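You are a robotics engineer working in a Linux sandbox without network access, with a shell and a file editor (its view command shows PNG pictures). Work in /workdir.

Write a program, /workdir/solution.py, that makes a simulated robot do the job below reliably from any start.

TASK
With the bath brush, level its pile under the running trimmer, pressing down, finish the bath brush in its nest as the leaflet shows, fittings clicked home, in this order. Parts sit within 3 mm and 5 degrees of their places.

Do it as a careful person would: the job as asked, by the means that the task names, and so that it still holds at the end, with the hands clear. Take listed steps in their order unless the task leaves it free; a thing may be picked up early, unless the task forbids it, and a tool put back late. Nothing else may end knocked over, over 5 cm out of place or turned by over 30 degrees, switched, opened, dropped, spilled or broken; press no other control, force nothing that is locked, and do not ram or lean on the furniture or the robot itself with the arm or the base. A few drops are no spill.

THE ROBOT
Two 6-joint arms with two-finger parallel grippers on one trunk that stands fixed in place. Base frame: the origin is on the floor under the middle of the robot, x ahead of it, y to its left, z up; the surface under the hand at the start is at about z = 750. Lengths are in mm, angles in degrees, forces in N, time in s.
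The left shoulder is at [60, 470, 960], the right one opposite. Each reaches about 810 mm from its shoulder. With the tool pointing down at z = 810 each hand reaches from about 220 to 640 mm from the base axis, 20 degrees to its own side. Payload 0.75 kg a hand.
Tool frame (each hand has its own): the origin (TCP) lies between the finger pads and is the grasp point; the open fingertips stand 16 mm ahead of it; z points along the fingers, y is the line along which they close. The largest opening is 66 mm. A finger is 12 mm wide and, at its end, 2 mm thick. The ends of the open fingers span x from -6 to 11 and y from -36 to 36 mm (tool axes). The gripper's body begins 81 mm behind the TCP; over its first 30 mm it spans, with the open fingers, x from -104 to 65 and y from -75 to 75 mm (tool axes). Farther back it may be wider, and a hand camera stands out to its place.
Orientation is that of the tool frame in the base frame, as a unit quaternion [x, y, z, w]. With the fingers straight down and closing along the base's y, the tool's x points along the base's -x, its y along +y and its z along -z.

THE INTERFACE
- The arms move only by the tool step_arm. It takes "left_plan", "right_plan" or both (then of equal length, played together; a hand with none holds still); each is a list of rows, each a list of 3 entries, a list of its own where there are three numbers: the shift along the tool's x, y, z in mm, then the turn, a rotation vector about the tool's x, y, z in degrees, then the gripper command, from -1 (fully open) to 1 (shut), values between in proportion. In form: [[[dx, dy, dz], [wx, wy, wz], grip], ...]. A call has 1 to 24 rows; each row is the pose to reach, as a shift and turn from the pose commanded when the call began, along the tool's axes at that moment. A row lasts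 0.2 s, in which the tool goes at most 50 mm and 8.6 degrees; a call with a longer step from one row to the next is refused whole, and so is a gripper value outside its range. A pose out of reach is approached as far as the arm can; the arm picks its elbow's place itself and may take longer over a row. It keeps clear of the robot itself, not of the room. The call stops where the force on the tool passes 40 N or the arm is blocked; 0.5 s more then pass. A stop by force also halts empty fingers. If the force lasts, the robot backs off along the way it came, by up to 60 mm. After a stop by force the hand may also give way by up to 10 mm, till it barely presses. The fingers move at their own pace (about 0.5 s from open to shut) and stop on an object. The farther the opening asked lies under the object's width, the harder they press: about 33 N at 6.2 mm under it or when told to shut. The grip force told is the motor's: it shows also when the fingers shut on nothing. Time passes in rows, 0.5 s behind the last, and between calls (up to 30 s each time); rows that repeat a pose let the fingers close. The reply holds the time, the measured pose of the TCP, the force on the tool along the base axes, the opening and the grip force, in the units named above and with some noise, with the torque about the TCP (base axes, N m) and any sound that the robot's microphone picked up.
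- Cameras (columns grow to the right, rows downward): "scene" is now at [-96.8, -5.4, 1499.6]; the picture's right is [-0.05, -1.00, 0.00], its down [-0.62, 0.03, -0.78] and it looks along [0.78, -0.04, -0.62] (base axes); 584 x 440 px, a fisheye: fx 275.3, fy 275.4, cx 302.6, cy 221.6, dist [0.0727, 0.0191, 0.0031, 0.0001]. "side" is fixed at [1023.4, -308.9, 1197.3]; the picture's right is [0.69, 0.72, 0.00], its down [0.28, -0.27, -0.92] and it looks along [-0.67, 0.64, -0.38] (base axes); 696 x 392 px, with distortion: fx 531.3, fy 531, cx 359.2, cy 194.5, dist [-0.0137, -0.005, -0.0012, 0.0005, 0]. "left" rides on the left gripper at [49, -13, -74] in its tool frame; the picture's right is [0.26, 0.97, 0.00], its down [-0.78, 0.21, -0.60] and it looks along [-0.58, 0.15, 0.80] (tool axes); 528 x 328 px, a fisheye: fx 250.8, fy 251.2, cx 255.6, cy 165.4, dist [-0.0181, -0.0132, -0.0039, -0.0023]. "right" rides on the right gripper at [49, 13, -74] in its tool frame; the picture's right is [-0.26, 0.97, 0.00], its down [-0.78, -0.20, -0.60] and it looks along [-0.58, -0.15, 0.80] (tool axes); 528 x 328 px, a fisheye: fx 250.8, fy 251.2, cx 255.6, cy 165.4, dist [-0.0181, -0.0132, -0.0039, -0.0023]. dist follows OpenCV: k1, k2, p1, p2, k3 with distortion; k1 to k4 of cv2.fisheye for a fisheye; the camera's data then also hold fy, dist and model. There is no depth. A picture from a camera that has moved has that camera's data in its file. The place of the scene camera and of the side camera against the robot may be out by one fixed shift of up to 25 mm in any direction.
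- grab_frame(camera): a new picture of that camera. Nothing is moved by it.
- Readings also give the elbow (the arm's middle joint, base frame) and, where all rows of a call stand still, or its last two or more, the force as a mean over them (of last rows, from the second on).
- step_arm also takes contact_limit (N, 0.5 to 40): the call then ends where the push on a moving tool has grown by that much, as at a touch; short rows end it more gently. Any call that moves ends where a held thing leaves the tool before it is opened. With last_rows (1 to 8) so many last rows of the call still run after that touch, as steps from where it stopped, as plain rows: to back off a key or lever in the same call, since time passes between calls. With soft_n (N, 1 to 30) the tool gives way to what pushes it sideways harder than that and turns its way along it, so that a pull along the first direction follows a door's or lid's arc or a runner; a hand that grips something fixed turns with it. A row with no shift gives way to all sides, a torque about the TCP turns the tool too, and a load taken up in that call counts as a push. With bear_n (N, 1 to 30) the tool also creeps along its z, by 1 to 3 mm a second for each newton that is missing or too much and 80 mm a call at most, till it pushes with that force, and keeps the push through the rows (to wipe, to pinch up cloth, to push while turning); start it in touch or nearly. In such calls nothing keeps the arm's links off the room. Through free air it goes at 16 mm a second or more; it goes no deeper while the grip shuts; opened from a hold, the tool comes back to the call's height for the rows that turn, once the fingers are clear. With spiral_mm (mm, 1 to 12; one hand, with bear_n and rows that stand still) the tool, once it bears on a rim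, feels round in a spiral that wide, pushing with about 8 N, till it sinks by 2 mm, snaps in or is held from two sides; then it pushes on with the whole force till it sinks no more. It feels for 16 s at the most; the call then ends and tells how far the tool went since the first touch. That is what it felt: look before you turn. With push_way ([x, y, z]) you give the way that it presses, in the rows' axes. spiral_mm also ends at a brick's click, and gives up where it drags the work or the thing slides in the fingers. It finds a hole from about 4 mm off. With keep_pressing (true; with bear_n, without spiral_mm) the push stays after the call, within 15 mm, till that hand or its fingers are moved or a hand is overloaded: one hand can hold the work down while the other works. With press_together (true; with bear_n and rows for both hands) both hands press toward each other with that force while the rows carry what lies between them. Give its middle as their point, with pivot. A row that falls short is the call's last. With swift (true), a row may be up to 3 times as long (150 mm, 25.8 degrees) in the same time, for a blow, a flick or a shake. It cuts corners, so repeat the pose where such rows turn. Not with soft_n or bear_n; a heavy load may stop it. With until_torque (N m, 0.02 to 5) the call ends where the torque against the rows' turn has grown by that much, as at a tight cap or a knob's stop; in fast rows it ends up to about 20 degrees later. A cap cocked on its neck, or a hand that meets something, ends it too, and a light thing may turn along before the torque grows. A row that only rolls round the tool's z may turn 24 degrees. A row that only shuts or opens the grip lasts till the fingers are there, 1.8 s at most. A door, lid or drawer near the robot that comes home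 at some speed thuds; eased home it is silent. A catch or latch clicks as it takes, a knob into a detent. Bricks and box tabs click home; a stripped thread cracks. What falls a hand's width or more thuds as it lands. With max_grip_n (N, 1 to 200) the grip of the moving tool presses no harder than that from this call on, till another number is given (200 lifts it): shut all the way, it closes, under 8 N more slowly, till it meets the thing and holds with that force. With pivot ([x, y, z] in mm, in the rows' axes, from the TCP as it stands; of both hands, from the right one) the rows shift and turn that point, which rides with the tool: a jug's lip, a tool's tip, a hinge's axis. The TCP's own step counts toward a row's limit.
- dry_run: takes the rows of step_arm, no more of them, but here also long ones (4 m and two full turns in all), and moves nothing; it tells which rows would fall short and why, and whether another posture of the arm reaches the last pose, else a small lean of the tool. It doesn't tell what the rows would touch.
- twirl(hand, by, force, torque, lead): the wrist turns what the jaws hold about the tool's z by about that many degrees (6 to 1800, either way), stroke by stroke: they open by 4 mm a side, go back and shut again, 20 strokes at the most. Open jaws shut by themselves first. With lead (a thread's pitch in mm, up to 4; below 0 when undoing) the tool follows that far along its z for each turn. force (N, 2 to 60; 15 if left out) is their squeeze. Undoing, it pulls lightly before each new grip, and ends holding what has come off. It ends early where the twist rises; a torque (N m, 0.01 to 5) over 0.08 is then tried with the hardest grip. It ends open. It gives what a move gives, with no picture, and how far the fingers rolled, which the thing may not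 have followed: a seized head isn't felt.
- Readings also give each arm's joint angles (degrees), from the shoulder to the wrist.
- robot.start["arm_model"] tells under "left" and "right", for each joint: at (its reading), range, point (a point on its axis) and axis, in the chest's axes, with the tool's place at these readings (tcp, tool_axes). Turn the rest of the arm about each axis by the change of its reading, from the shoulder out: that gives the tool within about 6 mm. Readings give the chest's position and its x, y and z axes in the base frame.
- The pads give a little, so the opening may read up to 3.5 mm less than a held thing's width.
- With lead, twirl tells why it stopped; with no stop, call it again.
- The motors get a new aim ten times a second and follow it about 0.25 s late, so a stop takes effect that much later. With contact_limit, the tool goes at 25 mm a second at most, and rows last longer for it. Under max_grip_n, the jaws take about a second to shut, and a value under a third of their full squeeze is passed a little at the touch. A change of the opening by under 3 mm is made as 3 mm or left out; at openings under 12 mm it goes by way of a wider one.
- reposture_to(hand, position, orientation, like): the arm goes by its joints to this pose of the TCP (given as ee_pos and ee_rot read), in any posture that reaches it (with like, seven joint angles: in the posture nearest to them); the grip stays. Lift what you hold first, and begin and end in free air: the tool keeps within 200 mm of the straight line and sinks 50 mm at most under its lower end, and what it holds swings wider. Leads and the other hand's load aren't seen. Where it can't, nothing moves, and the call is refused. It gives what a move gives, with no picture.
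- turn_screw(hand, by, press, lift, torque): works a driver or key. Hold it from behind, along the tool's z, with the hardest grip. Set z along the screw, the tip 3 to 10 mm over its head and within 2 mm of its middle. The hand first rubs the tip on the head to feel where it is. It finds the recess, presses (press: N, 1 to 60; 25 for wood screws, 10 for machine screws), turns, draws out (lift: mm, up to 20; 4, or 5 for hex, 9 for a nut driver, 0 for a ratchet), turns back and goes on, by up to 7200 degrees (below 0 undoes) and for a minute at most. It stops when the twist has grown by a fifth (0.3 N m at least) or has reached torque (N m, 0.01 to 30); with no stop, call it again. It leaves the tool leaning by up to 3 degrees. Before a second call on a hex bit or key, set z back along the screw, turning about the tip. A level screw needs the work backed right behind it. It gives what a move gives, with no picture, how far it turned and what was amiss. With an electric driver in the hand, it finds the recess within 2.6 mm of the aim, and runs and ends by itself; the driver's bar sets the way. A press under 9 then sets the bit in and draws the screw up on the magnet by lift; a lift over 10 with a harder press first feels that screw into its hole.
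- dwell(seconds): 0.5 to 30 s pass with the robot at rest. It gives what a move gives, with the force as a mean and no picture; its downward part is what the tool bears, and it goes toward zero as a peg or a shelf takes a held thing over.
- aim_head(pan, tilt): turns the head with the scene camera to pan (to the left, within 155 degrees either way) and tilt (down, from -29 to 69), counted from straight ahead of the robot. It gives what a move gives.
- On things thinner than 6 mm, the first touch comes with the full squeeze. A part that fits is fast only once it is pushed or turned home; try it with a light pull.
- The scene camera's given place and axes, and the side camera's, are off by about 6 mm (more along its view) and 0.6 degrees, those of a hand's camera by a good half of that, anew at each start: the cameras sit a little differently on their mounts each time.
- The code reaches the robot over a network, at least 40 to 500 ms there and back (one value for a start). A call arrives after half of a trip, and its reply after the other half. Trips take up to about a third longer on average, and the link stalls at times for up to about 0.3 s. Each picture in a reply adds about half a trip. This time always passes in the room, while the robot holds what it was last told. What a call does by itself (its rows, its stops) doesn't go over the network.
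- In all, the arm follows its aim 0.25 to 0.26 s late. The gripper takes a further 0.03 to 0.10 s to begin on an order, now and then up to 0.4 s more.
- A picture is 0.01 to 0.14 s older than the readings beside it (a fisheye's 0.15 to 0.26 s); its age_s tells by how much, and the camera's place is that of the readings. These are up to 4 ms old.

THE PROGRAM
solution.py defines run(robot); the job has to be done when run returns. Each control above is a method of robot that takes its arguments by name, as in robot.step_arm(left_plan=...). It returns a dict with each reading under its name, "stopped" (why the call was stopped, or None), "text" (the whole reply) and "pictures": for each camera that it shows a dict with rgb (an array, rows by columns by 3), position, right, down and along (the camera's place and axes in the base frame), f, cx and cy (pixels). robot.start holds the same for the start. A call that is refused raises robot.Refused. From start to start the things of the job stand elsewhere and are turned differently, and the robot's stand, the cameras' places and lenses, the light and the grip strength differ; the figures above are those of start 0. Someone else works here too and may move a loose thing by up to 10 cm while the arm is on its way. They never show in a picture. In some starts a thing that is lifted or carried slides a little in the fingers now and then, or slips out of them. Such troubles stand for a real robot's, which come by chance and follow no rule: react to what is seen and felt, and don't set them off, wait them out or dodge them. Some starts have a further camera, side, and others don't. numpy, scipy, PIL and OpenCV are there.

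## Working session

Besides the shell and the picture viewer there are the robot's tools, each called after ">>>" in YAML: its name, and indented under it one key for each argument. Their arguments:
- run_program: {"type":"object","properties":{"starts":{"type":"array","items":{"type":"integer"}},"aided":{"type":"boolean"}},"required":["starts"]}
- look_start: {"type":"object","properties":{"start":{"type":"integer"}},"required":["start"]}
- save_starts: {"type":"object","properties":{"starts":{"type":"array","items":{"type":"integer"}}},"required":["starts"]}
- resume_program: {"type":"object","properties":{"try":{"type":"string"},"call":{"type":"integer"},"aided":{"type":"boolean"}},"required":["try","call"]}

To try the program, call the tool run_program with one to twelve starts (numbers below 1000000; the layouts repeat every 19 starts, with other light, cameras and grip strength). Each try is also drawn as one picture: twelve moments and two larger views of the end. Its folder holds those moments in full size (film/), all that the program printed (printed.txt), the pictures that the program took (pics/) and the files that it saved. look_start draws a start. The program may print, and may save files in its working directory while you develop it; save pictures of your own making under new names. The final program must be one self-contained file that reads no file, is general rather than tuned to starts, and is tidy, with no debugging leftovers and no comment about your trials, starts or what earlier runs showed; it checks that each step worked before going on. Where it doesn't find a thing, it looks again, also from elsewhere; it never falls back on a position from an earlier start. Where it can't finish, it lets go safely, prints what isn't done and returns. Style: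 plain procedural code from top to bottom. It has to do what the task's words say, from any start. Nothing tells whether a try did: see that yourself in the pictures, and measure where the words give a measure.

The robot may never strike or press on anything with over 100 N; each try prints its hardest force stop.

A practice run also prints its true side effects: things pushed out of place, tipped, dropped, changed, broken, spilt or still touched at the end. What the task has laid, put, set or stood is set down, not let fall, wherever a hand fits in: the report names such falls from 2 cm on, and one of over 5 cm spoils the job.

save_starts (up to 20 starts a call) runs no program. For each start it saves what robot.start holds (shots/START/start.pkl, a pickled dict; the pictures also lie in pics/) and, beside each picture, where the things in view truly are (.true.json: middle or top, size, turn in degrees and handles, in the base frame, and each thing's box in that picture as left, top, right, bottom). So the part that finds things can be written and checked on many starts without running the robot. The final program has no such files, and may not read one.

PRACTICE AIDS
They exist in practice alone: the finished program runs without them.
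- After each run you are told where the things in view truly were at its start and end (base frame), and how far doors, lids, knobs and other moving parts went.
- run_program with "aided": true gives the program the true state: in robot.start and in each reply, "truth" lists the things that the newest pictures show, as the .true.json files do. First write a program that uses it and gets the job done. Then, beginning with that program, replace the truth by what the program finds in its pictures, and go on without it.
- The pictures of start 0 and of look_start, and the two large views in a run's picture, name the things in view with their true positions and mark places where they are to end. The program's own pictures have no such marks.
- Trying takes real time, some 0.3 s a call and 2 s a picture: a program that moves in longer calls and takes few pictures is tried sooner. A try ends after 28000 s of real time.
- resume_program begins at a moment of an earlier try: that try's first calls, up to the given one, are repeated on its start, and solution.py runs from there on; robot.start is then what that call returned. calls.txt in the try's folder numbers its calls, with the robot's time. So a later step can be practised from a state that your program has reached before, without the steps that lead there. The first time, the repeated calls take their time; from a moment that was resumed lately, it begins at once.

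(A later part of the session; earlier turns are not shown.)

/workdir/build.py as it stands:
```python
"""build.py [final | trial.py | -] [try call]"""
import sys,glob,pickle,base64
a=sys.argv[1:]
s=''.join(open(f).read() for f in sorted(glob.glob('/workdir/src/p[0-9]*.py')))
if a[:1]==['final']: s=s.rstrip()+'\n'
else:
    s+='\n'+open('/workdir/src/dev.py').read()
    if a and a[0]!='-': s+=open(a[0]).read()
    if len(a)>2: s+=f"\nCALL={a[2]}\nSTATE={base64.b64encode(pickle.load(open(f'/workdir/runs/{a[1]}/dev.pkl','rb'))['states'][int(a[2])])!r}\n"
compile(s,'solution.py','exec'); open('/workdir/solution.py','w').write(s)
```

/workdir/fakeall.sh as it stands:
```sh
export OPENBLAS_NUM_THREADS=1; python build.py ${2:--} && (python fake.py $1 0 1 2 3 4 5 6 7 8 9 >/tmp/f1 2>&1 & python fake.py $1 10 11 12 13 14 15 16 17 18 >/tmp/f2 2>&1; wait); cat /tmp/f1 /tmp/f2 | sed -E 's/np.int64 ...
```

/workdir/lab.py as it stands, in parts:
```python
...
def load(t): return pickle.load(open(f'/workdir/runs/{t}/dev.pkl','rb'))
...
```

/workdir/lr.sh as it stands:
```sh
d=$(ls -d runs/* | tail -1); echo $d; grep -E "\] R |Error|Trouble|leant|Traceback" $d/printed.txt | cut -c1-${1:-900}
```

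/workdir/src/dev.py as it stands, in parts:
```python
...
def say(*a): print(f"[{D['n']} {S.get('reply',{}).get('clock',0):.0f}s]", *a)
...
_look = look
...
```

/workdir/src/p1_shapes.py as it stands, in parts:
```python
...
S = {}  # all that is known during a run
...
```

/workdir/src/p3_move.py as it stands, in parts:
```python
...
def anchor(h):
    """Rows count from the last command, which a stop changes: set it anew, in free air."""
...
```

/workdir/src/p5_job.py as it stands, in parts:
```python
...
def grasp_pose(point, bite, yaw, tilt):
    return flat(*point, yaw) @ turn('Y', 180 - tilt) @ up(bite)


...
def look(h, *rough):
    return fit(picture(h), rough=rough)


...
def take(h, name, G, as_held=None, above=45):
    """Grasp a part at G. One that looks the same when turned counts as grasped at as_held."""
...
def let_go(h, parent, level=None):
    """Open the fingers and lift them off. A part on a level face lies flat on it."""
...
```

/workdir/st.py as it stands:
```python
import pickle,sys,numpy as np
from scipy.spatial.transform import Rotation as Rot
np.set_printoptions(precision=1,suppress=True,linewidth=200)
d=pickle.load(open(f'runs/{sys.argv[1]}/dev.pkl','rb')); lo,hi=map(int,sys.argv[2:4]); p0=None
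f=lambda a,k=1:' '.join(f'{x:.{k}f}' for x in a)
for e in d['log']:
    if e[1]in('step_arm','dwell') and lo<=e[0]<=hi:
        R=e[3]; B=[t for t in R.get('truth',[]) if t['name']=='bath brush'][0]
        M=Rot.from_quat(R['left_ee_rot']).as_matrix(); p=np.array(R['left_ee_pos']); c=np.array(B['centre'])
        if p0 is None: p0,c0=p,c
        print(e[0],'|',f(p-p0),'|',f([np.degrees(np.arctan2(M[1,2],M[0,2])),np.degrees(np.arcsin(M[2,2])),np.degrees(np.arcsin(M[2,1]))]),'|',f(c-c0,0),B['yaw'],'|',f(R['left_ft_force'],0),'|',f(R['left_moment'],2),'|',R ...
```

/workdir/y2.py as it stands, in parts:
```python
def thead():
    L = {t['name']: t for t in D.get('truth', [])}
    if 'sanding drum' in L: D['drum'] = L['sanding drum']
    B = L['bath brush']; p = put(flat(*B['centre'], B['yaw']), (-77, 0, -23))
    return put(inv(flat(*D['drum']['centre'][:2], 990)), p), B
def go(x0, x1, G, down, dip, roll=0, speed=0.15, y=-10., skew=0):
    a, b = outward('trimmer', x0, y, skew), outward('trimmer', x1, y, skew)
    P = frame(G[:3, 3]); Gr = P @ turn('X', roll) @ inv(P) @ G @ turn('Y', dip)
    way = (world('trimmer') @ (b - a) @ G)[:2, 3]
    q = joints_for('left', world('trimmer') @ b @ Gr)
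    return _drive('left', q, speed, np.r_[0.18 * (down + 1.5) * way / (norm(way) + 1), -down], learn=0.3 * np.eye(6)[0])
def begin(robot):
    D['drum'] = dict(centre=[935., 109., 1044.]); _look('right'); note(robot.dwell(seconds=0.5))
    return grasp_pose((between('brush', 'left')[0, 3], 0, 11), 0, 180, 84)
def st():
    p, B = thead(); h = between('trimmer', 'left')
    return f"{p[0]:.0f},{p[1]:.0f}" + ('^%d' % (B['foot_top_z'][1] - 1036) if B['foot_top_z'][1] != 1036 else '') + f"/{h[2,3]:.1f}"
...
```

>>> resume_program:
  try: "045_start253"
  call: 91
  aided: true

```text
start 253: the program ran to its end; ended at 188 s after 25 calls; force stops 0; side effects: bath brush is still touched; picture: runs/054_start253/film.png
truly, at the start (base frame, mm): bath brush middle [445.0, 157.0, 789.0], turned -89.0 degrees; work board middle [394.0, 68.0, 762.0], turned -89.0 degrees; wooden grip middle [341.0, -77.0, 771.0], turned -89.0 degrees; brass rivet middle [410.0, -26.0, 780.0], turned -89.0 degrees; brass rivet middle [411.0, -76.0, 780.0], turned -89.0 degrees; brass rivet middle [411.0, -126.0, 780.0], turned -89.0 degrees; red thumb pad middle [465.0, -26.0, 776.0], turned -89.0 degrees; steel eyelet middle [466.0, -76.0, 777.0], turned -89.0 degrees; white hanging loop middle [466.0, -126.0, 784.0], turned -89.0 degrees; rough brush middle [646.0, 231.0, 911.0], turned 60.0 degrees; fibre wad middle [583.0, -62.0, 754.0]; rough brush middle [644.0, 230.0, 865.0], turned 10.0 degrees; fibre wad middle [593.0, -13.0, 754.0]; rough brush middle [598.0, 105.0, 773.0], turned 0.0 degrees; matted fibre clump middle [631.0, -89.0, 757.0], turned -90.0 degrees; rough brush middle [642.0, 229.0, 819.0], turned -40.0 degrees
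truly, at the end (base frame, mm): bath brush middle [890.0, 119.0, 1013.0], turned 159.0 degrees; work board middle [394.0, 68.0, 762.0], turned -89.0 degrees; wooden grip middle [341.0, -77.0, 771.0], turned -89.0 degrees; brass rivet middle [410.0, -26.0, 780.0], turned -89.0 degrees; brass rivet middle [411.0, -76.0, 780.0], turned -89.0 degrees; brass rivet middle [411.0, -126.0, 780.0], turned -89.0 degrees; red thumb pad middle [465.0, -26.0, 776.0], turned -89.0 degrees; steel eyelet middle [466.0, -76.0, 777.0], turned -89.0 degrees; white hanging loop middle [466.0, -126.0, 784.0], turned -89.0 degrees; clamp screw middle [772.0, 263.0, 1052.0], turned to 180.0 degrees (shut 0.0, open 180.0); dark fibre wad middle [778.0, 52.0, 1001.0]; dark fibre wad middle [907.0, 195.0, 1000.0]; rough brush middle [646.0, 231.0, 911.0], turned 60.0 degrees; sanding drum middle [935.0, 107.0, 1044.0], turned to 563251.3 degrees (shut 0.0, open 360.0); trimmer head middle [943.0, 201.0, 1062.0], slid to -0.0 (shut -6.0, open 10.0); rough brush middle [644.0, 230.0, 865.0], turned 10.0 degrees
truly, parts that move: clamp screw turns from 0 (shut) to 180 (open) degrees: 180 at the start, 180 to 180 on the way, 180 at the end; sanding drum turns from 0 (shut) to 360 (open) degrees: 477168 at the start, 477168 to 563251 on the way, 563251 at the end; trimmer head slides from -6 (shut) to 10 (open) mm: -0 at the start, -0 to -0 on the way, -0 at the end
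```

```bash
cd /workdir && bash lr.sh
```

```text
runs/054_start253
[115 188s] R -29:-33,-25/10.7 -25:-27,-23/10.8 -21:-23,-22/10.7 -17:-19,-21/10.8 -13:-15,-21/10.8 -9:-11,-18/10.7 -5:-6,-18/10.6 -1:-2,-18/10.7 3:2,-18/10.8 7:7,-17/10.6 11:10,-18/10.6 15:14,-18/10.7 19:18,-18/10.4 23:23,-16/10.5 27:27,-16/10.5 159.0 [23.9 62.6 19.6 -5.8 30.5  7.7]
```

```bash
cd /workdir && python st.py 054_start253 93 108; python st.py 052_start253 97 101
```

```text
93 | 0.0 0.0 0.0 | -25.5 -6.0 -1.8 | 0 0 0 154.0 | 4 -1 0 | 0.09 0.25 0.02 | 33.2
94 | 0.8 -8.1 0.9 | -23.4 -12.7 -1.7 | 3 -2 0 157.0 | 1 1 -3 | -0.16 -0.30 0.11 | 33.2
95 | 3.0 -13.6 1.4 | -24.4 -14.4 -1.9 | 4 -9 0 156.0 | -9 4 4 | 0.03 -0.28 0.09 | 33.2
96 | 9.6 -14.1 2.1 | -25.3 -16.7 -2.2 | 10 -12 0 155.0 | -8 4 3 | -0.03 -0.37 -0.04 | 33.2
97 | 14.9 -15.6 2.7 | -25.6 -19.1 -2.1 | 15 -14 0 155.0 | -10 2 3 | -0.11 -0.32 0.01 | 33.2
98 | 20.2 -19.1 3.3 | -24.6 -21.4 -2.1 | 20 -17 0 155.0 | -8 4 4 | -0.01 -0.29 -0.02 | 33.2
99 | 27.9 -19.2 3.5 | -23.7 -22.2 -1.8 | 29 -16 0 156.0 | -9 6 3 | -0.27 -0.20 -0.19 | 33.2
100 | 35.4 -20.8 3.4 | -23.4 -22.3 -1.7 | 37 -17 0 156.0 | -12 5 2 | -0.08 -0.12 -0.06 | 33.2
101 | 39.2 -20.4 3.5 | -23.1 -22.5 -1.7 | 41 -16 0 156.0 | -13 4 3 | -0.24 -0.19 -0.07 | 33.2
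102 | 43.9 -19.9 3.7 | -22.8 -22.9 -1.7 | 46 -15 0 157.0 | -12 4 3 | -0.22 -0.17 -0.05 | 33.2
103 | 47.8 -19.9 3.6 | -22.6 -22.8 -1.6 | 50 -14 0 157.0 | -12 4 4 | -0.02 -0.08 -0.07 | 33.2
104 | 52.1 -19.2 3.6 | -22.2 -22.6 -1.6 | 54 -13 0 157.0 | -8 5 5 | -0.14 0.00 -0.13 | 33.2
105 | 56.0 -19.1 3.6 | -22.2 -22.6 -1.6 | 58 -13 0 157.0 | -11 4 5 | 0.04 0.22 0.03 | 33.2
106 | 59.4 -18.5 3.5 | -21.9 -22.6 -1.5 | 62 -11 0 158.0 | -12 5 4 | -0.02 -0.10 -0.02 | 33.2
107 | 64.3 -18.2 3.4 | -21.5 -22.3 -1.3 | 67 -11 0 158.0 | -13 6 4 | -0.09 -0.01 -0.07 | 33.2
108 | 68.2 -18.4 3.5 | -21.7 -22.7 -1.3 | 71 -11 0 158.0 | -13 4 4 | -0.15 -0.04 -0.02 | 33.2
97 | 0.0 0.0 0.0 | -23.7 -10.4 -1.6 | 0 0 0 156.0 | -10 2 4 | -0.09 -0.13 -0.05 | 33.2
98 | 9.0 -1.1 0.0 | -23.7 -10.5 -1.6 | 9 -1 0 156.0 | -10 2 5 | 0.03 -0.17 -0.08 | 33.2
99 | 13.7 -0.5 0.1 | -23.4 -11.6 -1.5 | 14 0 0 156.0 | -9 4 4 | -0.29 -0.29 -0.12 | 33.2
100 | 16.7 0.5 0.1 | -23.2 -11.7 -1.5 | 17 1 0 157.0 | -11 2 4 | -0.13 -0.09 -0.08 | 33.2
101 | 21.2 0.7 0.0 | -23.0 -11.7 -1.4 | 22 2 0 157.0 | -11 3 4 | -0.20 -0.30 -0.07 | 33.2
```

```bash
cd /workdir && cat yh.py > y2.py && cat >> y2.py <<'E'
T0, T1 = 71, 68
def trial(robot):
    G = begin(robot); G = grasp_pose((189, 0, 11), 0, 180, T0)
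    let_go('left', 'trimmer', 0); take('left', 'brush', G, above=25); _look('right')
    for a, b, k in ((-76, -72, 2), (-72, -68, 5), (-68, -62, 8), (-62, -56, 11), (-56, -50, 14), (-50, -42, 15), (-42, -33, 15)): go(a, b, G, 4, (T0 - T1) * (5 + k * 0.7) / 16, y=-14., skew=2)
    out = []
    for x in np.arange(-33, 16, 4):
        ok = go(x, x + 4, G, 5, T0 - T1, y=-14., skew=2); out.append(f"{x + 4:.0f}:" + st())
        if not ok: out.append('STOP'); anchor('left'); break
    say('R', ' '.join(out), thead()[1]['yaw'], S['q']['left']); look('right')
E
python build.py y2.py 045_start253 91
```

```text
(no output)
```

>>> resume_program:
  try: "045_start253"
  call: 91
  aided: true

```text
start 253: the program ran to its end; ended at 192 s after 34 calls; force stops 0; side effects: bath brush is still touched; picture: runs/055_start253/film.png
truly, at the start (base frame, mm): bath brush middle [445.0, 157.0, 789.0], turned -89.0 degrees; work board middle [394.0, 68.0, 762.0], turned -89.0 degrees; wooden grip middle [341.0, -77.0, 771.0], turned -89.0 degrees; brass rivet middle [410.0, -26.0, 780.0], turned -89.0 degrees; brass rivet middle [411.0, -76.0, 780.0], turned -89.0 degrees; brass rivet middle [411.0, -126.0, 780.0], turned -89.0 degrees; red thumb pad middle [465.0, -26.0, 776.0], turned -89.0 degrees; steel eyelet middle [466.0, -76.0, 777.0], turned -89.0 degrees; white hanging loop middle [466.0, -126.0, 784.0], turned -89.0 degrees; rough brush middle [646.0, 231.0, 911.0], turned 60.0 degrees; fibre wad middle [583.0, -62.0, 754.0]; rough brush middle [644.0, 230.0, 865.0], turned 10.0 degrees; fibre wad middle [593.0, -13.0, 754.0]; rough brush middle [598.0, 105.0, 773.0], turned 0.0 degrees; matted fibre clump middle [631.0, -89.0,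 757.0], turned -90.0 degrees; rough brush middle [642.0, 229.0, 819.0], turned -40.0 degrees
truly, at the end (base frame, mm): bath brush middle [861.0, 123.0, 1013.0], turned 157.0 degrees; work board middle [394.0, 68.0, 762.0], turned -89.0 degrees; wooden grip middle [341.0, -77.0, 771.0], turned -89.0 degrees; brass rivet middle [410.0, -26.0, 780.0], turned -89.0 degrees; brass rivet middle [411.0, -76.0, 780.0], turned -89.0 degrees; brass rivet middle [411.0, -126.0, 780.0], turned -89.0 degrees; red thumb pad middle [465.0, -26.0, 776.0], turned -89.0 degrees; steel eyelet middle [466.0, -76.0, 777.0], turned -89.0 degrees; white hanging loop middle [466.0, -126.0, 784.0], turned -89.0 degrees; clamp screw middle [772.0, 263.0, 1052.0], turned to 180.0 degrees (shut 0.0, open 180.0); dark fibre wad middle [778.0, 52.0, 1001.0]; dark fibre wad middle [907.0, 195.0, 1000.0]; rough brush middle [646.0, 231.0, 911.0], turned 60.0 degrees; sanding drum middle [935.0, 107.0, 1044.0], turned to 574857.5 degrees (shut 0.0, open 360.0); trimmer head middle [943.0, 201.0, 1062.0], slid to -0.0 (shut -6.0, open 10.0); rough brush middle [644.0, 230.0, 865.0], turned 10.0 degrees
truly, parts that move: clamp screw turns from 0 (shut) to 180 (open) degrees: 180 at the start, 180 to 180 on the way, 180 at the end; sanding drum turns from 0 (shut) to 360 (open) degrees: 501619 at the start, 501619 to 574858 on the way, 574858 at the end; trimmer head slides from -6 (shut) to 10 (open) mm: -0 at the start, -0 to -0 on the way, -0 at the end
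```

```bash
cd /workdir && bash lr.sh; sed -i 's/T0, T1 = 71, 68/T0, T1 = 94, 79/' y2.py; python build.py y2.py 045_start253 91
```

```text
runs/055_start253
[124 192s] R -29:-34,-26/9.3 -25:-30,-25/9.0 -21:-25,-25/9.1 -17:-20,-22/9.1 -13:-19,-29/9.1 -9:-18,-31/8.8 -5:-14,-30/8.5 -1:-14,-20/5.8 3:-11,-18/5.8 7:-7,-18/5.6 11:-11,-15/4.4 15:-7,-14/4.5 19:-3,-14/4.3 157.0 [24.1 56.9 31.6 -6.3 25.   8.2]
```

>>> resume_program:
  try: "045_start253"
  call: 91
  aided: true

```text
start 253: the program ran to its end; ended at 184 s after 30 calls; force stops 1, the hardest at 40 N; side effects: bath brush is still touched; picture: runs/056_start253/film.png
truly, at the start (base frame, mm): bath brush middle [445.0, 157.0, 789.0], turned -89.0 degrees; work board middle [394.0, 68.0, 762.0], turned -89.0 degrees; wooden grip middle [341.0, -77.0, 771.0], turned -89.0 degrees; brass rivet middle [410.0, -26.0, 780.0], turned -89.0 degrees; brass rivet middle [411.0, -76.0, 780.0], turned -89.0 degrees; brass rivet middle [411.0, -126.0, 780.0], turned -89.0 degrees; red thumb pad middle [465.0, -26.0, 776.0], turned -89.0 degrees; steel eyelet middle [466.0, -76.0, 777.0], turned -89.0 degrees; white hanging loop middle [466.0, -126.0, 784.0], turned -89.0 degrees; rough brush middle [646.0, 231.0, 911.0], turned 60.0 degrees; fibre wad middle [583.0, -62.0, 754.0]; rough brush middle [644.0, 230.0, 865.0], turned 10.0 degrees; fibre wad middle [593.0, -13.0, 754.0]; rough brush middle [598.0, 105.0, 773.0], turned 0.0 degrees; matted fibre clump middle [631.0, -89.0, 757.0], turned -90.0 degrees; rough brush middle [642.0, 229.0, 819.0], turned -40.0 degrees
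truly, at the end (base frame, mm): bath brush middle [851.0, 113.0, 1014.0], turned 153.0 degrees; work board middle [394.0, 68.0, 762.0], turned -89.0 degrees; wooden grip middle [341.0, -77.0, 771.0], turned -89.0 degrees; brass rivet middle [410.0, -26.0, 780.0], turned -89.0 degrees; brass rivet middle [411.0, -76.0, 780.0], turned -89.0 degrees; brass rivet middle [411.0, -126.0, 780.0], turned -89.0 degrees; red thumb pad middle [465.0, -26.0, 776.0], turned -89.0 degrees; steel eyelet middle [466.0, -76.0, 777.0], turned -89.0 degrees; white hanging loop middle [466.0, -126.0, 784.0], turned -89.0 degrees; clamp screw middle [772.0, 263.0, 1052.0], turned to 180.0 degrees (shut 0.0, open 180.0); dark fibre wad middle [778.0, 52.0, 1001.0]; rough brush middle [646.0, 231.0, 911.0], turned 60.0 degrees; dark fibre wad middle [907.0, 195.0, 1000.0]; rough brush middle [644.0, 230.0, 865.0], turned 10.0 degrees; sanding drum middle [935.0, 107.0, 1044.0], turned to 550521.5 degrees (shut 0.0, open 360.0); trimmer head middle [943.0, 201.0, 1062.0], slid to -0.0 (shut -6.0, open 10.0)
truly, parts that move: clamp screw turns from 0 (shut) to 180 (open) degrees: 180 at the start, 180 to 180 on the way, 180 at the end; sanding drum turns from 0 (shut) to 360 (open) degrees: 501187 at the start, 501187 to 550522 on the way, 550522 at the end; trimmer head slides from -6 (shut) to 10 (open) mm: -0 at the start, -0 to -0 on the way, -0 at the end
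```

```bash
cd /workdir && bash lr.sh
```

```text
runs/056_start253
[120 183s] R -29:-33,-24/9.0 -25:-29,-24/8.9 -21:-25,-24/9.2 -17:-21,-27/9.0 -13:-17,-25^1/9.1 -9:-18,-30/8.7 -5:-15,-30/8.7 -1:-16,-29/6.7 STOP 153.0 [23.9 47.9 56.2  0.3 -2.8  1. ]
```

```bash
cd /workdir && sed -i 's/T0, T1 = 94, 79/T0, T1 = 84, 68/' y2.py; python build.py y2.py 045_start253 91
```

```text
(no output)
```

>>> resume_program:
  try: "045_start253"
  call: 91
  aided: true

```text
start 253: the program ran to its end; ended at 197 s after 35 calls; force stops 0; side effects: bath brush is still touched; picture: runs/057_start253/film.png
truly, at the start (base frame, mm): bath brush middle [445.0, 157.0, 789.0], turned -89.0 degrees; work board middle [394.0, 68.0, 762.0], turned -89.0 degrees; wooden grip middle [341.0, -77.0, 771.0], turned -89.0 degrees; brass rivet middle [410.0, -26.0, 780.0], turned -89.0 degrees; brass rivet middle [411.0, -76.0, 780.0], turned -89.0 degrees; brass rivet middle [411.0, -126.0, 780.0], turned -89.0 degrees; red thumb pad middle [465.0, -26.0, 776.0], turned -89.0 degrees; steel eyelet middle [466.0, -76.0, 777.0], turned -89.0 degrees; white hanging loop middle [466.0, -126.0, 784.0], turned -89.0 degrees; rough brush middle [646.0, 231.0, 911.0], turned 60.0 degrees; fibre wad middle [583.0, -62.0, 754.0]; rough brush middle [644.0, 230.0, 865.0], turned 10.0 degrees; fibre wad middle [593.0, -13.0, 754.0]; rough brush middle [598.0, 105.0, 773.0], turned 0.0 degrees; matted fibre clump middle [631.0, -89.0, 757.0], turned -90.0 degrees; rough brush middle [642.0, 229.0, 819.0], turned -40.0 degrees
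truly, at the end (base frame, mm): bath brush middle [882.0, 120.0, 1013.0], turned 159.0 degrees; work board middle [394.0, 68.0, 762.0], turned -89.0 degrees; wooden grip middle [341.0, -77.0, 771.0], turned -89.0 degrees; brass rivet middle [410.0, -26.0, 780.0], turned -89.0 degrees; brass rivet middle [411.0, -76.0, 780.0], turned -89.0 degrees; brass rivet middle [411.0, -126.0, 780.0], turned -89.0 degrees; red thumb pad middle [465.0, -26.0, 776.0], turned -89.0 degrees; steel eyelet middle [466.0, -76.0, 777.0], turned -89.0 degrees; white hanging loop middle [466.0, -126.0, 784.0], turned -89.0 degrees; clamp screw middle [772.0, 263.0, 1052.0], turned to 180.0 degrees (shut 0.0, open 180.0); dark fibre wad middle [778.0, 52.0, 1001.0]; dark fibre wad middle [907.0, 195.0, 1000.0]; rough brush middle [646.0, 231.0, 911.0], turned 60.0 degrees; sanding drum middle [935.0, 107.0, 1044.0], turned to 589488.1 degrees (shut 0.0, open 360.0); trimmer head middle [943.0, 201.0, 1062.0], slid to -0.0 (shut -6.0, open 10.0); rough brush middle [644.0, 230.0, 865.0], turned 10.0 degrees
truly, parts that move: clamp screw turns from 0 (shut) to 180 (open) degrees: 180 at the start, 180 to 180 on the way, 180 at the end; sanding drum turns from 0 (shut) to 360 (open) degrees: 515328 at the start, 515328 to 589488 on the way, 589488 at the end; trimmer head slides from -6 (shut) to 10 (open) mm: -0 at the start, -0 to -0 on the way, -0 at the end
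```

```bash
cd /workdir && bash lr.sh; python - <<'E'
import pickle,numpy as np
for r in ('054','055'):
    d=pickle.load(open(f'/workdir/runs/{r}_start253/dev.pkl','rb')); L=[]
    for e in d['log']:
        if e[1]=='step_arm':
            Dm=[t for t in e[3].get('truth',[]) if t['name']=='sanding drum']
            if Dm: L.append((e[3]['clock'],Dm[0]['now']))
    L=np.diff(L,axis=0)[-13:]; print(r,' '.join(f'{a:.1f}:{b:.0f}' for a,b in L))
E
```

```text
runs/057_start253
[125 197s] R -29:-33,-25/9.7 -25:-27,-21/9.8 -21:-23,-21/9.7 -17:-19,-21/9.8 -13:-15,-20/9.9 -9:-11,-18/9.7 -5:-6,-17/9.7 -1:-2,-16/9.8 3:1,-16/9.6 7:7,-14/9.7 11:11,-14/9.5 15:14,-15/9.4 19:19,-15/10.0 159.0 [24.  57.2 30.3 -6.9 25.6  8.7]
054 1.6:4464 1.8:5069 1.7:5098 1.8:5126 1.8:5069 1.7:5069 1.8:5098 1.8:5098 1.7:5098 1.8:5040 1.9:5645 2.2:6250 2.4:6826
055 1.8:5069 1.5:4464 1.6:4493 1.5:4493 1.6:4493 1.5:4464 2.3:6538 1.8:5097 1.7:5040 2.0:5616 2.0:5674 1.7:5069 2.0:5702
```

```bash
cd /workdir && python - <<'E'
import pickle,numpy as np
from scipy.spatial.transform import Rotation as Rot
np.set_printoptions(precision=2,suppress=True,linewidth=200)
for r,lo in (('054',99),('055',110),('056',110),('057',111)):
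    d=pickle.load(open(f'/workdir/runs/{r}_start253/dev.pkl','rb')); L=[]
    for e in d['log']:
        if e[1]=='step_arm' and lo-5<=e[0]<lo+5:
            R=e[3]; M=Rot.from_quat(R['left_ee_rot']).as_matrix(); a=np.arctan2(M[1,2],M[0,2]); Z=Rot.from_euler('z',-a).as_matrix()
            B=[t for t in R['truth'] if t['name']=='bath brush'][0]
            tip=np.array(R['left_ee_pos'])+M@[4.7,0,13.6]
            L.append(np.r_[Z@R['left_ft_force'],Z@R['left_moment'],Z@(tip-B['centre']),np.degrees(np.arcsin(M[2,1])),R['left_width'],R['left_finger_force']])
    L=np.array(L); print(r,L[5:].mean(0),L[:,4])
E
```

```text
054 [ -12.41   -0.34    2.92   -0.09   -0.21   -0.09 -114.79    2.36  -13.11   -1.71   33.2    33.08] [-0.34 -0.24 -0.35 -0.34 -0.27 -0.29 -0.14 -0.27 -0.24 -0.08]
055 [ -11.44    0.91    3.08    0.1    -0.02   -0.03 -114.26    3.21  -14.64   -1.43   33.6    33.14] [-0.23 -0.01 -0.32 -0.32 -0.26 -0.2   0.12 -0.33  0.08  0.23]
056 [ -10.66   -0.85    4.5     0.12   -0.18   -0.02 -113.84    0.44  -15.35   -1.74   33.2    33.12] [-0.27 -0.27 -0.27 -0.29 -0.23 -0.33 -0.12  0.06 -0.26 -0.28]
057 [ -11.4     0.18    4.06    0.04   -0.1    -0.06 -114.47    1.91  -14.09   -1.59   33.2    33.22] [-0.23 -0.27 -0.31 -0.33 -0.27 -0.02  0.   -0.34 -0.28  0.11]
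```

```bash
cd /workdir && sed -i 's/T0, T1 = 84, 68/T0, T1 = 75, 72/; s/skew=2/skew=6/g' y2.py; python build.py y2.py 045_start253 91
```

```text
(no output)
```

>>> resume_program:
  try: "045_start253"
  call: 91
  aided: true

```text
start 253: the program ran to its end; ended at 210 s after 36 calls; force stops 0; side effects: bath brush is still touched; picture: runs/058_start253/film.png
truly, at the start (base frame, mm): bath brush middle [445.0, 157.0, 789.0], turned -89.0 degrees; work board middle [394.0, 68.0, 762.0], turned -89.0 degrees; wooden grip middle [341.0, -77.0, 771.0], turned -89.0 degrees; brass rivet middle [410.0, -26.0, 780.0], turned -89.0 degrees; brass rivet middle [411.0, -76.0, 780.0], turned -89.0 degrees; brass rivet middle [411.0, -126.0, 780.0], turned -89.0 degrees; red thumb pad middle [465.0, -26.0, 776.0], turned -89.0 degrees; steel eyelet middle [466.0, -76.0, 777.0], turned -89.0 degrees; white hanging loop middle [466.0, -126.0, 784.0], turned -89.0 degrees; rough brush middle [646.0, 231.0, 911.0], turned 60.0 degrees; fibre wad middle [583.0, -62.0, 754.0]; rough brush middle [644.0, 230.0, 865.0], turned 10.0 degrees; fibre wad middle [593.0, -13.0, 754.0]; rough brush middle [598.0, 105.0, 773.0], turned 0.0 degrees; matted fibre clump middle [631.0, -89.0, 757.0], turned -90.0 degrees; rough brush middle [642.0, 229.0, 819.0], turned -40.0 degrees
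truly, at the end (base frame, mm): bath brush middle [879.0, 114.0, 1013.0], turned 162.0 degrees; work board middle [394.0, 68.0, 762.0], turned -89.0 degrees; wooden grip middle [341.0, -77.0, 771.0], turned -89.0 degrees; brass rivet middle [410.0, -26.0, 780.0], turned -89.0 degrees; brass rivet middle [411.0, -76.0, 780.0], turned -89.0 degrees; brass rivet middle [411.0, -126.0, 780.0], turned -89.0 degrees; red thumb pad middle [465.0, -26.0, 776.0], turned -89.0 degrees; steel eyelet middle [466.0, -76.0, 777.0], turned -89.0 degrees; white hanging loop middle [466.0, -126.0, 784.0], turned -89.0 degrees; dark fibre wad middle [778.0, 52.0, 1001.0]; clamp screw middle [772.0, 263.0, 1052.0], turned to 180.0 degrees (shut 0.0, open 180.0); dark fibre wad middle [907.0, 195.0, 1000.0]; rough brush middle [646.0, 231.0, 911.0], turned 60.0 degrees; sanding drum middle [935.0, 107.0, 1044.0], turned to 627100.9 degrees (shut 0.0, open 360.0); trimmer head middle [943.0, 201.0, 1062.0], slid to -0.0 (shut -6.0, open 10.0); rough brush middle [644.0, 230.0, 865.0], turned 10.0 degrees
truly, parts that move: clamp screw turns from 0 (shut) to 180 (open) degrees: 180 at the start, 180 to 180 on the way, 180 at the end; sanding drum turns from 0 (shut) to 360 (open) degrees: 561638 at the start, 561638 to 627101 on the way, 627101 at the end; trimmer head slides from -6 (shut) to 10 (open) mm: -0 at the start, -0 to -0 on the way, -0 at the end
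```

```bash
cd /workdir && bash lr.sh; sed -i 's/T0, T1 = 75, 72/T0, T1 = 84, 68/; s/skew=6/skew=-2/g; s/y=-14\./y=-18./g' y2.py; python build.py y2.py 045_start253 91
```

```text
runs/058_start253
[126 210s] R -29:-32,-26/9.9 -25:-28,-25/9.8 -21:-23,-23/9.8 -17:-18,-21/9.9 -13:-15,-20/9.9 -9:-11,-20/9.7 -5:-7,-20/9.6 -1:-3,-20/9.7 3:0,-19/9.6 7:4,-18/9.7 11:8,-18/9.6 15:13,-17/9.6 19:17,-17/9.5 162.0 [ 26.7  55.7  35.8 -28.9  19.7  31.8]
```

>>> resume_program:
  try: "045_start253"
  call: 91
  aided: true

```text
start 253: the program ran to its end; ended at 183 s after 28 calls; force stops 1, the hardest at 40 N; side effects: bath brush is still touched; picture: runs/059_start253/film.png
truly, at the start (base frame, mm): bath brush middle [445.0, 157.0, 789.0], turned -89.0 degrees; work board middle [394.0, 68.0, 762.0], turned -89.0 degrees; wooden grip middle [341.0, -77.0, 771.0], turned -89.0 degrees; brass rivet middle [410.0, -26.0, 780.0], turned -89.0 degrees; brass rivet middle [411.0, -76.0, 780.0], turned -89.0 degrees; brass rivet middle [411.0, -126.0, 780.0], turned -89.0 degrees; red thumb pad middle [465.0, -26.0, 776.0], turned -89.0 degrees; steel eyelet middle [466.0, -76.0, 777.0], turned -89.0 degrees; white hanging loop middle [466.0, -126.0, 784.0], turned -89.0 degrees; rough brush middle [646.0, 231.0, 911.0], turned 60.0 degrees; fibre wad middle [583.0, -62.0, 754.0]; rough brush middle [644.0, 230.0, 865.0], turned 10.0 degrees; fibre wad middle [593.0, -13.0, 754.0]; rough brush middle [598.0, 105.0, 773.0], turned 0.0 degrees; matted fibre clump middle [631.0, -89.0, 757.0], turned -90.0 degrees; rough brush middle [642.0, 229.0, 819.0], turned -40.0 degrees
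truly, at the end (base frame, mm): bath brush middle [851.0, 109.0, 1014.0], turned 149.0 degrees; work board middle [394.0, 68.0, 762.0], turned -89.0 degrees; wooden grip middle [341.0, -77.0, 771.0], turned -89.0 degrees; brass rivet middle [410.0, -26.0, 780.0], turned -89.0 degrees; brass rivet middle [411.0, -76.0, 780.0], turned -89.0 degrees; brass rivet middle [411.0, -126.0, 780.0], turned -89.0 degrees; red thumb pad middle [465.0, -26.0, 776.0], turned -89.0 degrees; steel eyelet middle [466.0, -76.0, 777.0], turned -89.0 degrees; white hanging loop middle [466.0, -126.0, 784.0], turned -89.0 degrees; clamp screw middle [772.0, 263.0, 1052.0], turned to 180.0 degrees (shut 0.0, open 180.0); dark fibre wad middle [778.0, 52.0, 1001.0]; rough brush middle [646.0, 231.0, 911.0], turned 60.0 degrees; dark fibre wad middle [907.0, 195.0, 1000.0]; rough brush middle [644.0, 230.0, 865.0], turned 10.0 degrees; sanding drum middle [935.0, 107.0, 1044.0], turned to 549225.5 degrees (shut 0.0, open 360.0); trimmer head middle [943.0, 201.0, 1062.0], slid to -0.0 (shut -6.0, open 10.0)
truly, parts that move: clamp screw turns from 0 (shut) to 180 (open) degrees: 180 at the start, 180 to 180 on the way, 180 at the end; sanding drum turns from 0 (shut) to 360 (open) degrees: 505709 at the start, 505709 to 549226 on the way, 549226 at the end; trimmer head slides from -6 (shut) to 10 (open) mm: -0 at the start, -0 to -0 on the way, -0 at the end
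```

```bash
cd /workdir && bash lr.sh
```

```text
runs/059_start253
[118 183s] R -29:-30,-23/9.8 -25:-25,-24/9.8 -21:-21,-22/10.0 -17:-18,-26/10.0 -13:-17,-30/9.9 -9:-18,-38^1/10.1 STOP 149.0 [ 22.5  47.2  49.4  13.5  16.4 -13.1]
```

```bash
cd /workdir; cat w4.py; cat fk.sh
```

```text
import numpy as np,sys
from numpy.linalg import norm
from b4 import machine
np.set_printoptions(precision=0,suppress=True,linewidth=200)
TABLE=np.array([[-231.8,-107],[-245.8,35.5],[-135.6,132.2],[146,133.7],[143,-83]])
E=np.roll(TABLE,-1,0)-TABLE; N=E[:,::-1]*(1,-1)/norm(E,axis=1)[:,None]
cx=lambda a: np.asarray(a,float)[...,0]+1j*np.asarray(a,float)[...,1]
back=lambda W:(((W[...,None]-cx(TABLE))*cx(N).conj()).real).min(-1)
L=np.array([(-51,-41,-15,43),(-120,58,-52,-2),(-128,42,-39,60),(-133,27,-39,-11),(-152,36,-18,53),(-117,46,-40,-25),(-165,39,-25,89),(-140,48,-17,38),(-153,37,-26,41),(-148,31,-37,31),(-120,45,-39,57),(-131,29,-22,38),(-165,24,-19,-3),(-137,42,-6,4),(-111,49,-17,78),(-100,76,-55,-38),(-150,45,-35,68),(-100,32,-5,-18),(-38,-30,-25,80)],float)
rng=np.random.default_rng(0); M=8; K=19*M; lay=np.arange(K)//M
W0=cx(L.reshape(19,2,2))[lay]+cx(rng.normal(size=(K,2,2))*2)
sh=cx([(np.linalg.inv(machine(n))@(60,470,960,1))[:2] for n in range(19)])[lay]
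err=cx(rng.normal(size=(K,2))*(2,4)); kap=rng.uniform(.15,.45,(K,1)); R=np.array([29,26.])
def sim(path):
    path=cx(path); W=W0.copy(); u=sh-path[0]; u/=abs(u)
    P=[path[0]+u*b for b in np.arange(135,0,-4)]+[p+0*u for a,b in zip(path,path[1:]) for p in np.linspace(a,b,int(abs(b-a)/4)+2)[:-1]]+[path[-1]+0*u]; jam=np.zeros(K); low=back(W)
    for p0,p1 in zip(P,P[1:]):
        p=(p1+err)[:,None]; u=sh[:,None]-p; u/=abs(u); v=(p1-p0)[:,None]; t=np.clip(((W-p)*u.conj()).real,0,250)
        for c,r in ((p,41),(p+t*u,np.interp(t,(175,250),(17,45))),(None,R[::-1]),(82+4j,5)):
            if c is None: c=W[:,::-1]; m=abs(W-p)>abs(c-p)
            else: m=1
            d=abs(W-c); n=(W-c)/d; pen=np.maximum(r+R-d,0)*m*(low>0)
            W=W+n*pen+1j*n*np.clip(kap*(v*(1j*n).conj()).real,-.9*pen,.9*pen)
        jam=np.maximum(jam,np.maximum(41+R-abs(W-p),(W.imag+R-135)*(W.real>-140)).max(1)); low=np.minimum(low,back(W))
    return W,low,jam
def cost(path):
    W,low,jam=sim(path); return 100*np.clip((12-low)/20,0,1).max(1).mean()+200*np.clip((jam-2)/8,0,1).mean()+norm(np.diff(path,axis=0),axis=1).sum()/60
def show(path):
    W,low,jam=sim(path); print(np.round(path).astype(int).tolist(),round(cost(path),1),'\n drop',(low.min(1)<2).reshape(19,M).sum(1),'\n jam ',(jam>5).reshape(19,M).sum(1))
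if sys.argv[1]!='o':
    for a in sys.argv[1:]: show(np.array(eval(a),float))
    if 0: print(sim(eval(a))[0][::M].round())
else:
    for a in sys.argv[2:]:
        best=np.array(eval(a),float); c=cost(best)
        for k in range(900):
            d=rng.normal(size=best.shape)*rng.choice([4,12,25])*(rng.random(len(best))<.4)[:,None]; d[-1]=0; p=best+d; p[0,1]=min(p[0,1],55); p[0,0]=-113+.53*(p[0,1]-50); p[:,1]=np.clip(p[:,1],np.where(p[:,0]>-60,-24,-50),55); p[:,0]=np.minimum(p[:,0],37)
            cc=cost(p)
            if cc<c: best,c=p,cc
        show(best)
bash fakeall.sh $1 $2 | cut -c1-260 | awk -v N=${N:-4} '/layout/{printf "\n%s: ",$3;n=0;next} /^\[/{n++; if(n<=N){$1=$2=$3=$4="";printf "%s |",$0}; next} {printf " %s",substr($0,1,W)}' W=${W:-260} | sed -E 's/ +/ /g; s/\[ /[/g; s/ \]/]/g' | head -${H:-20}
```

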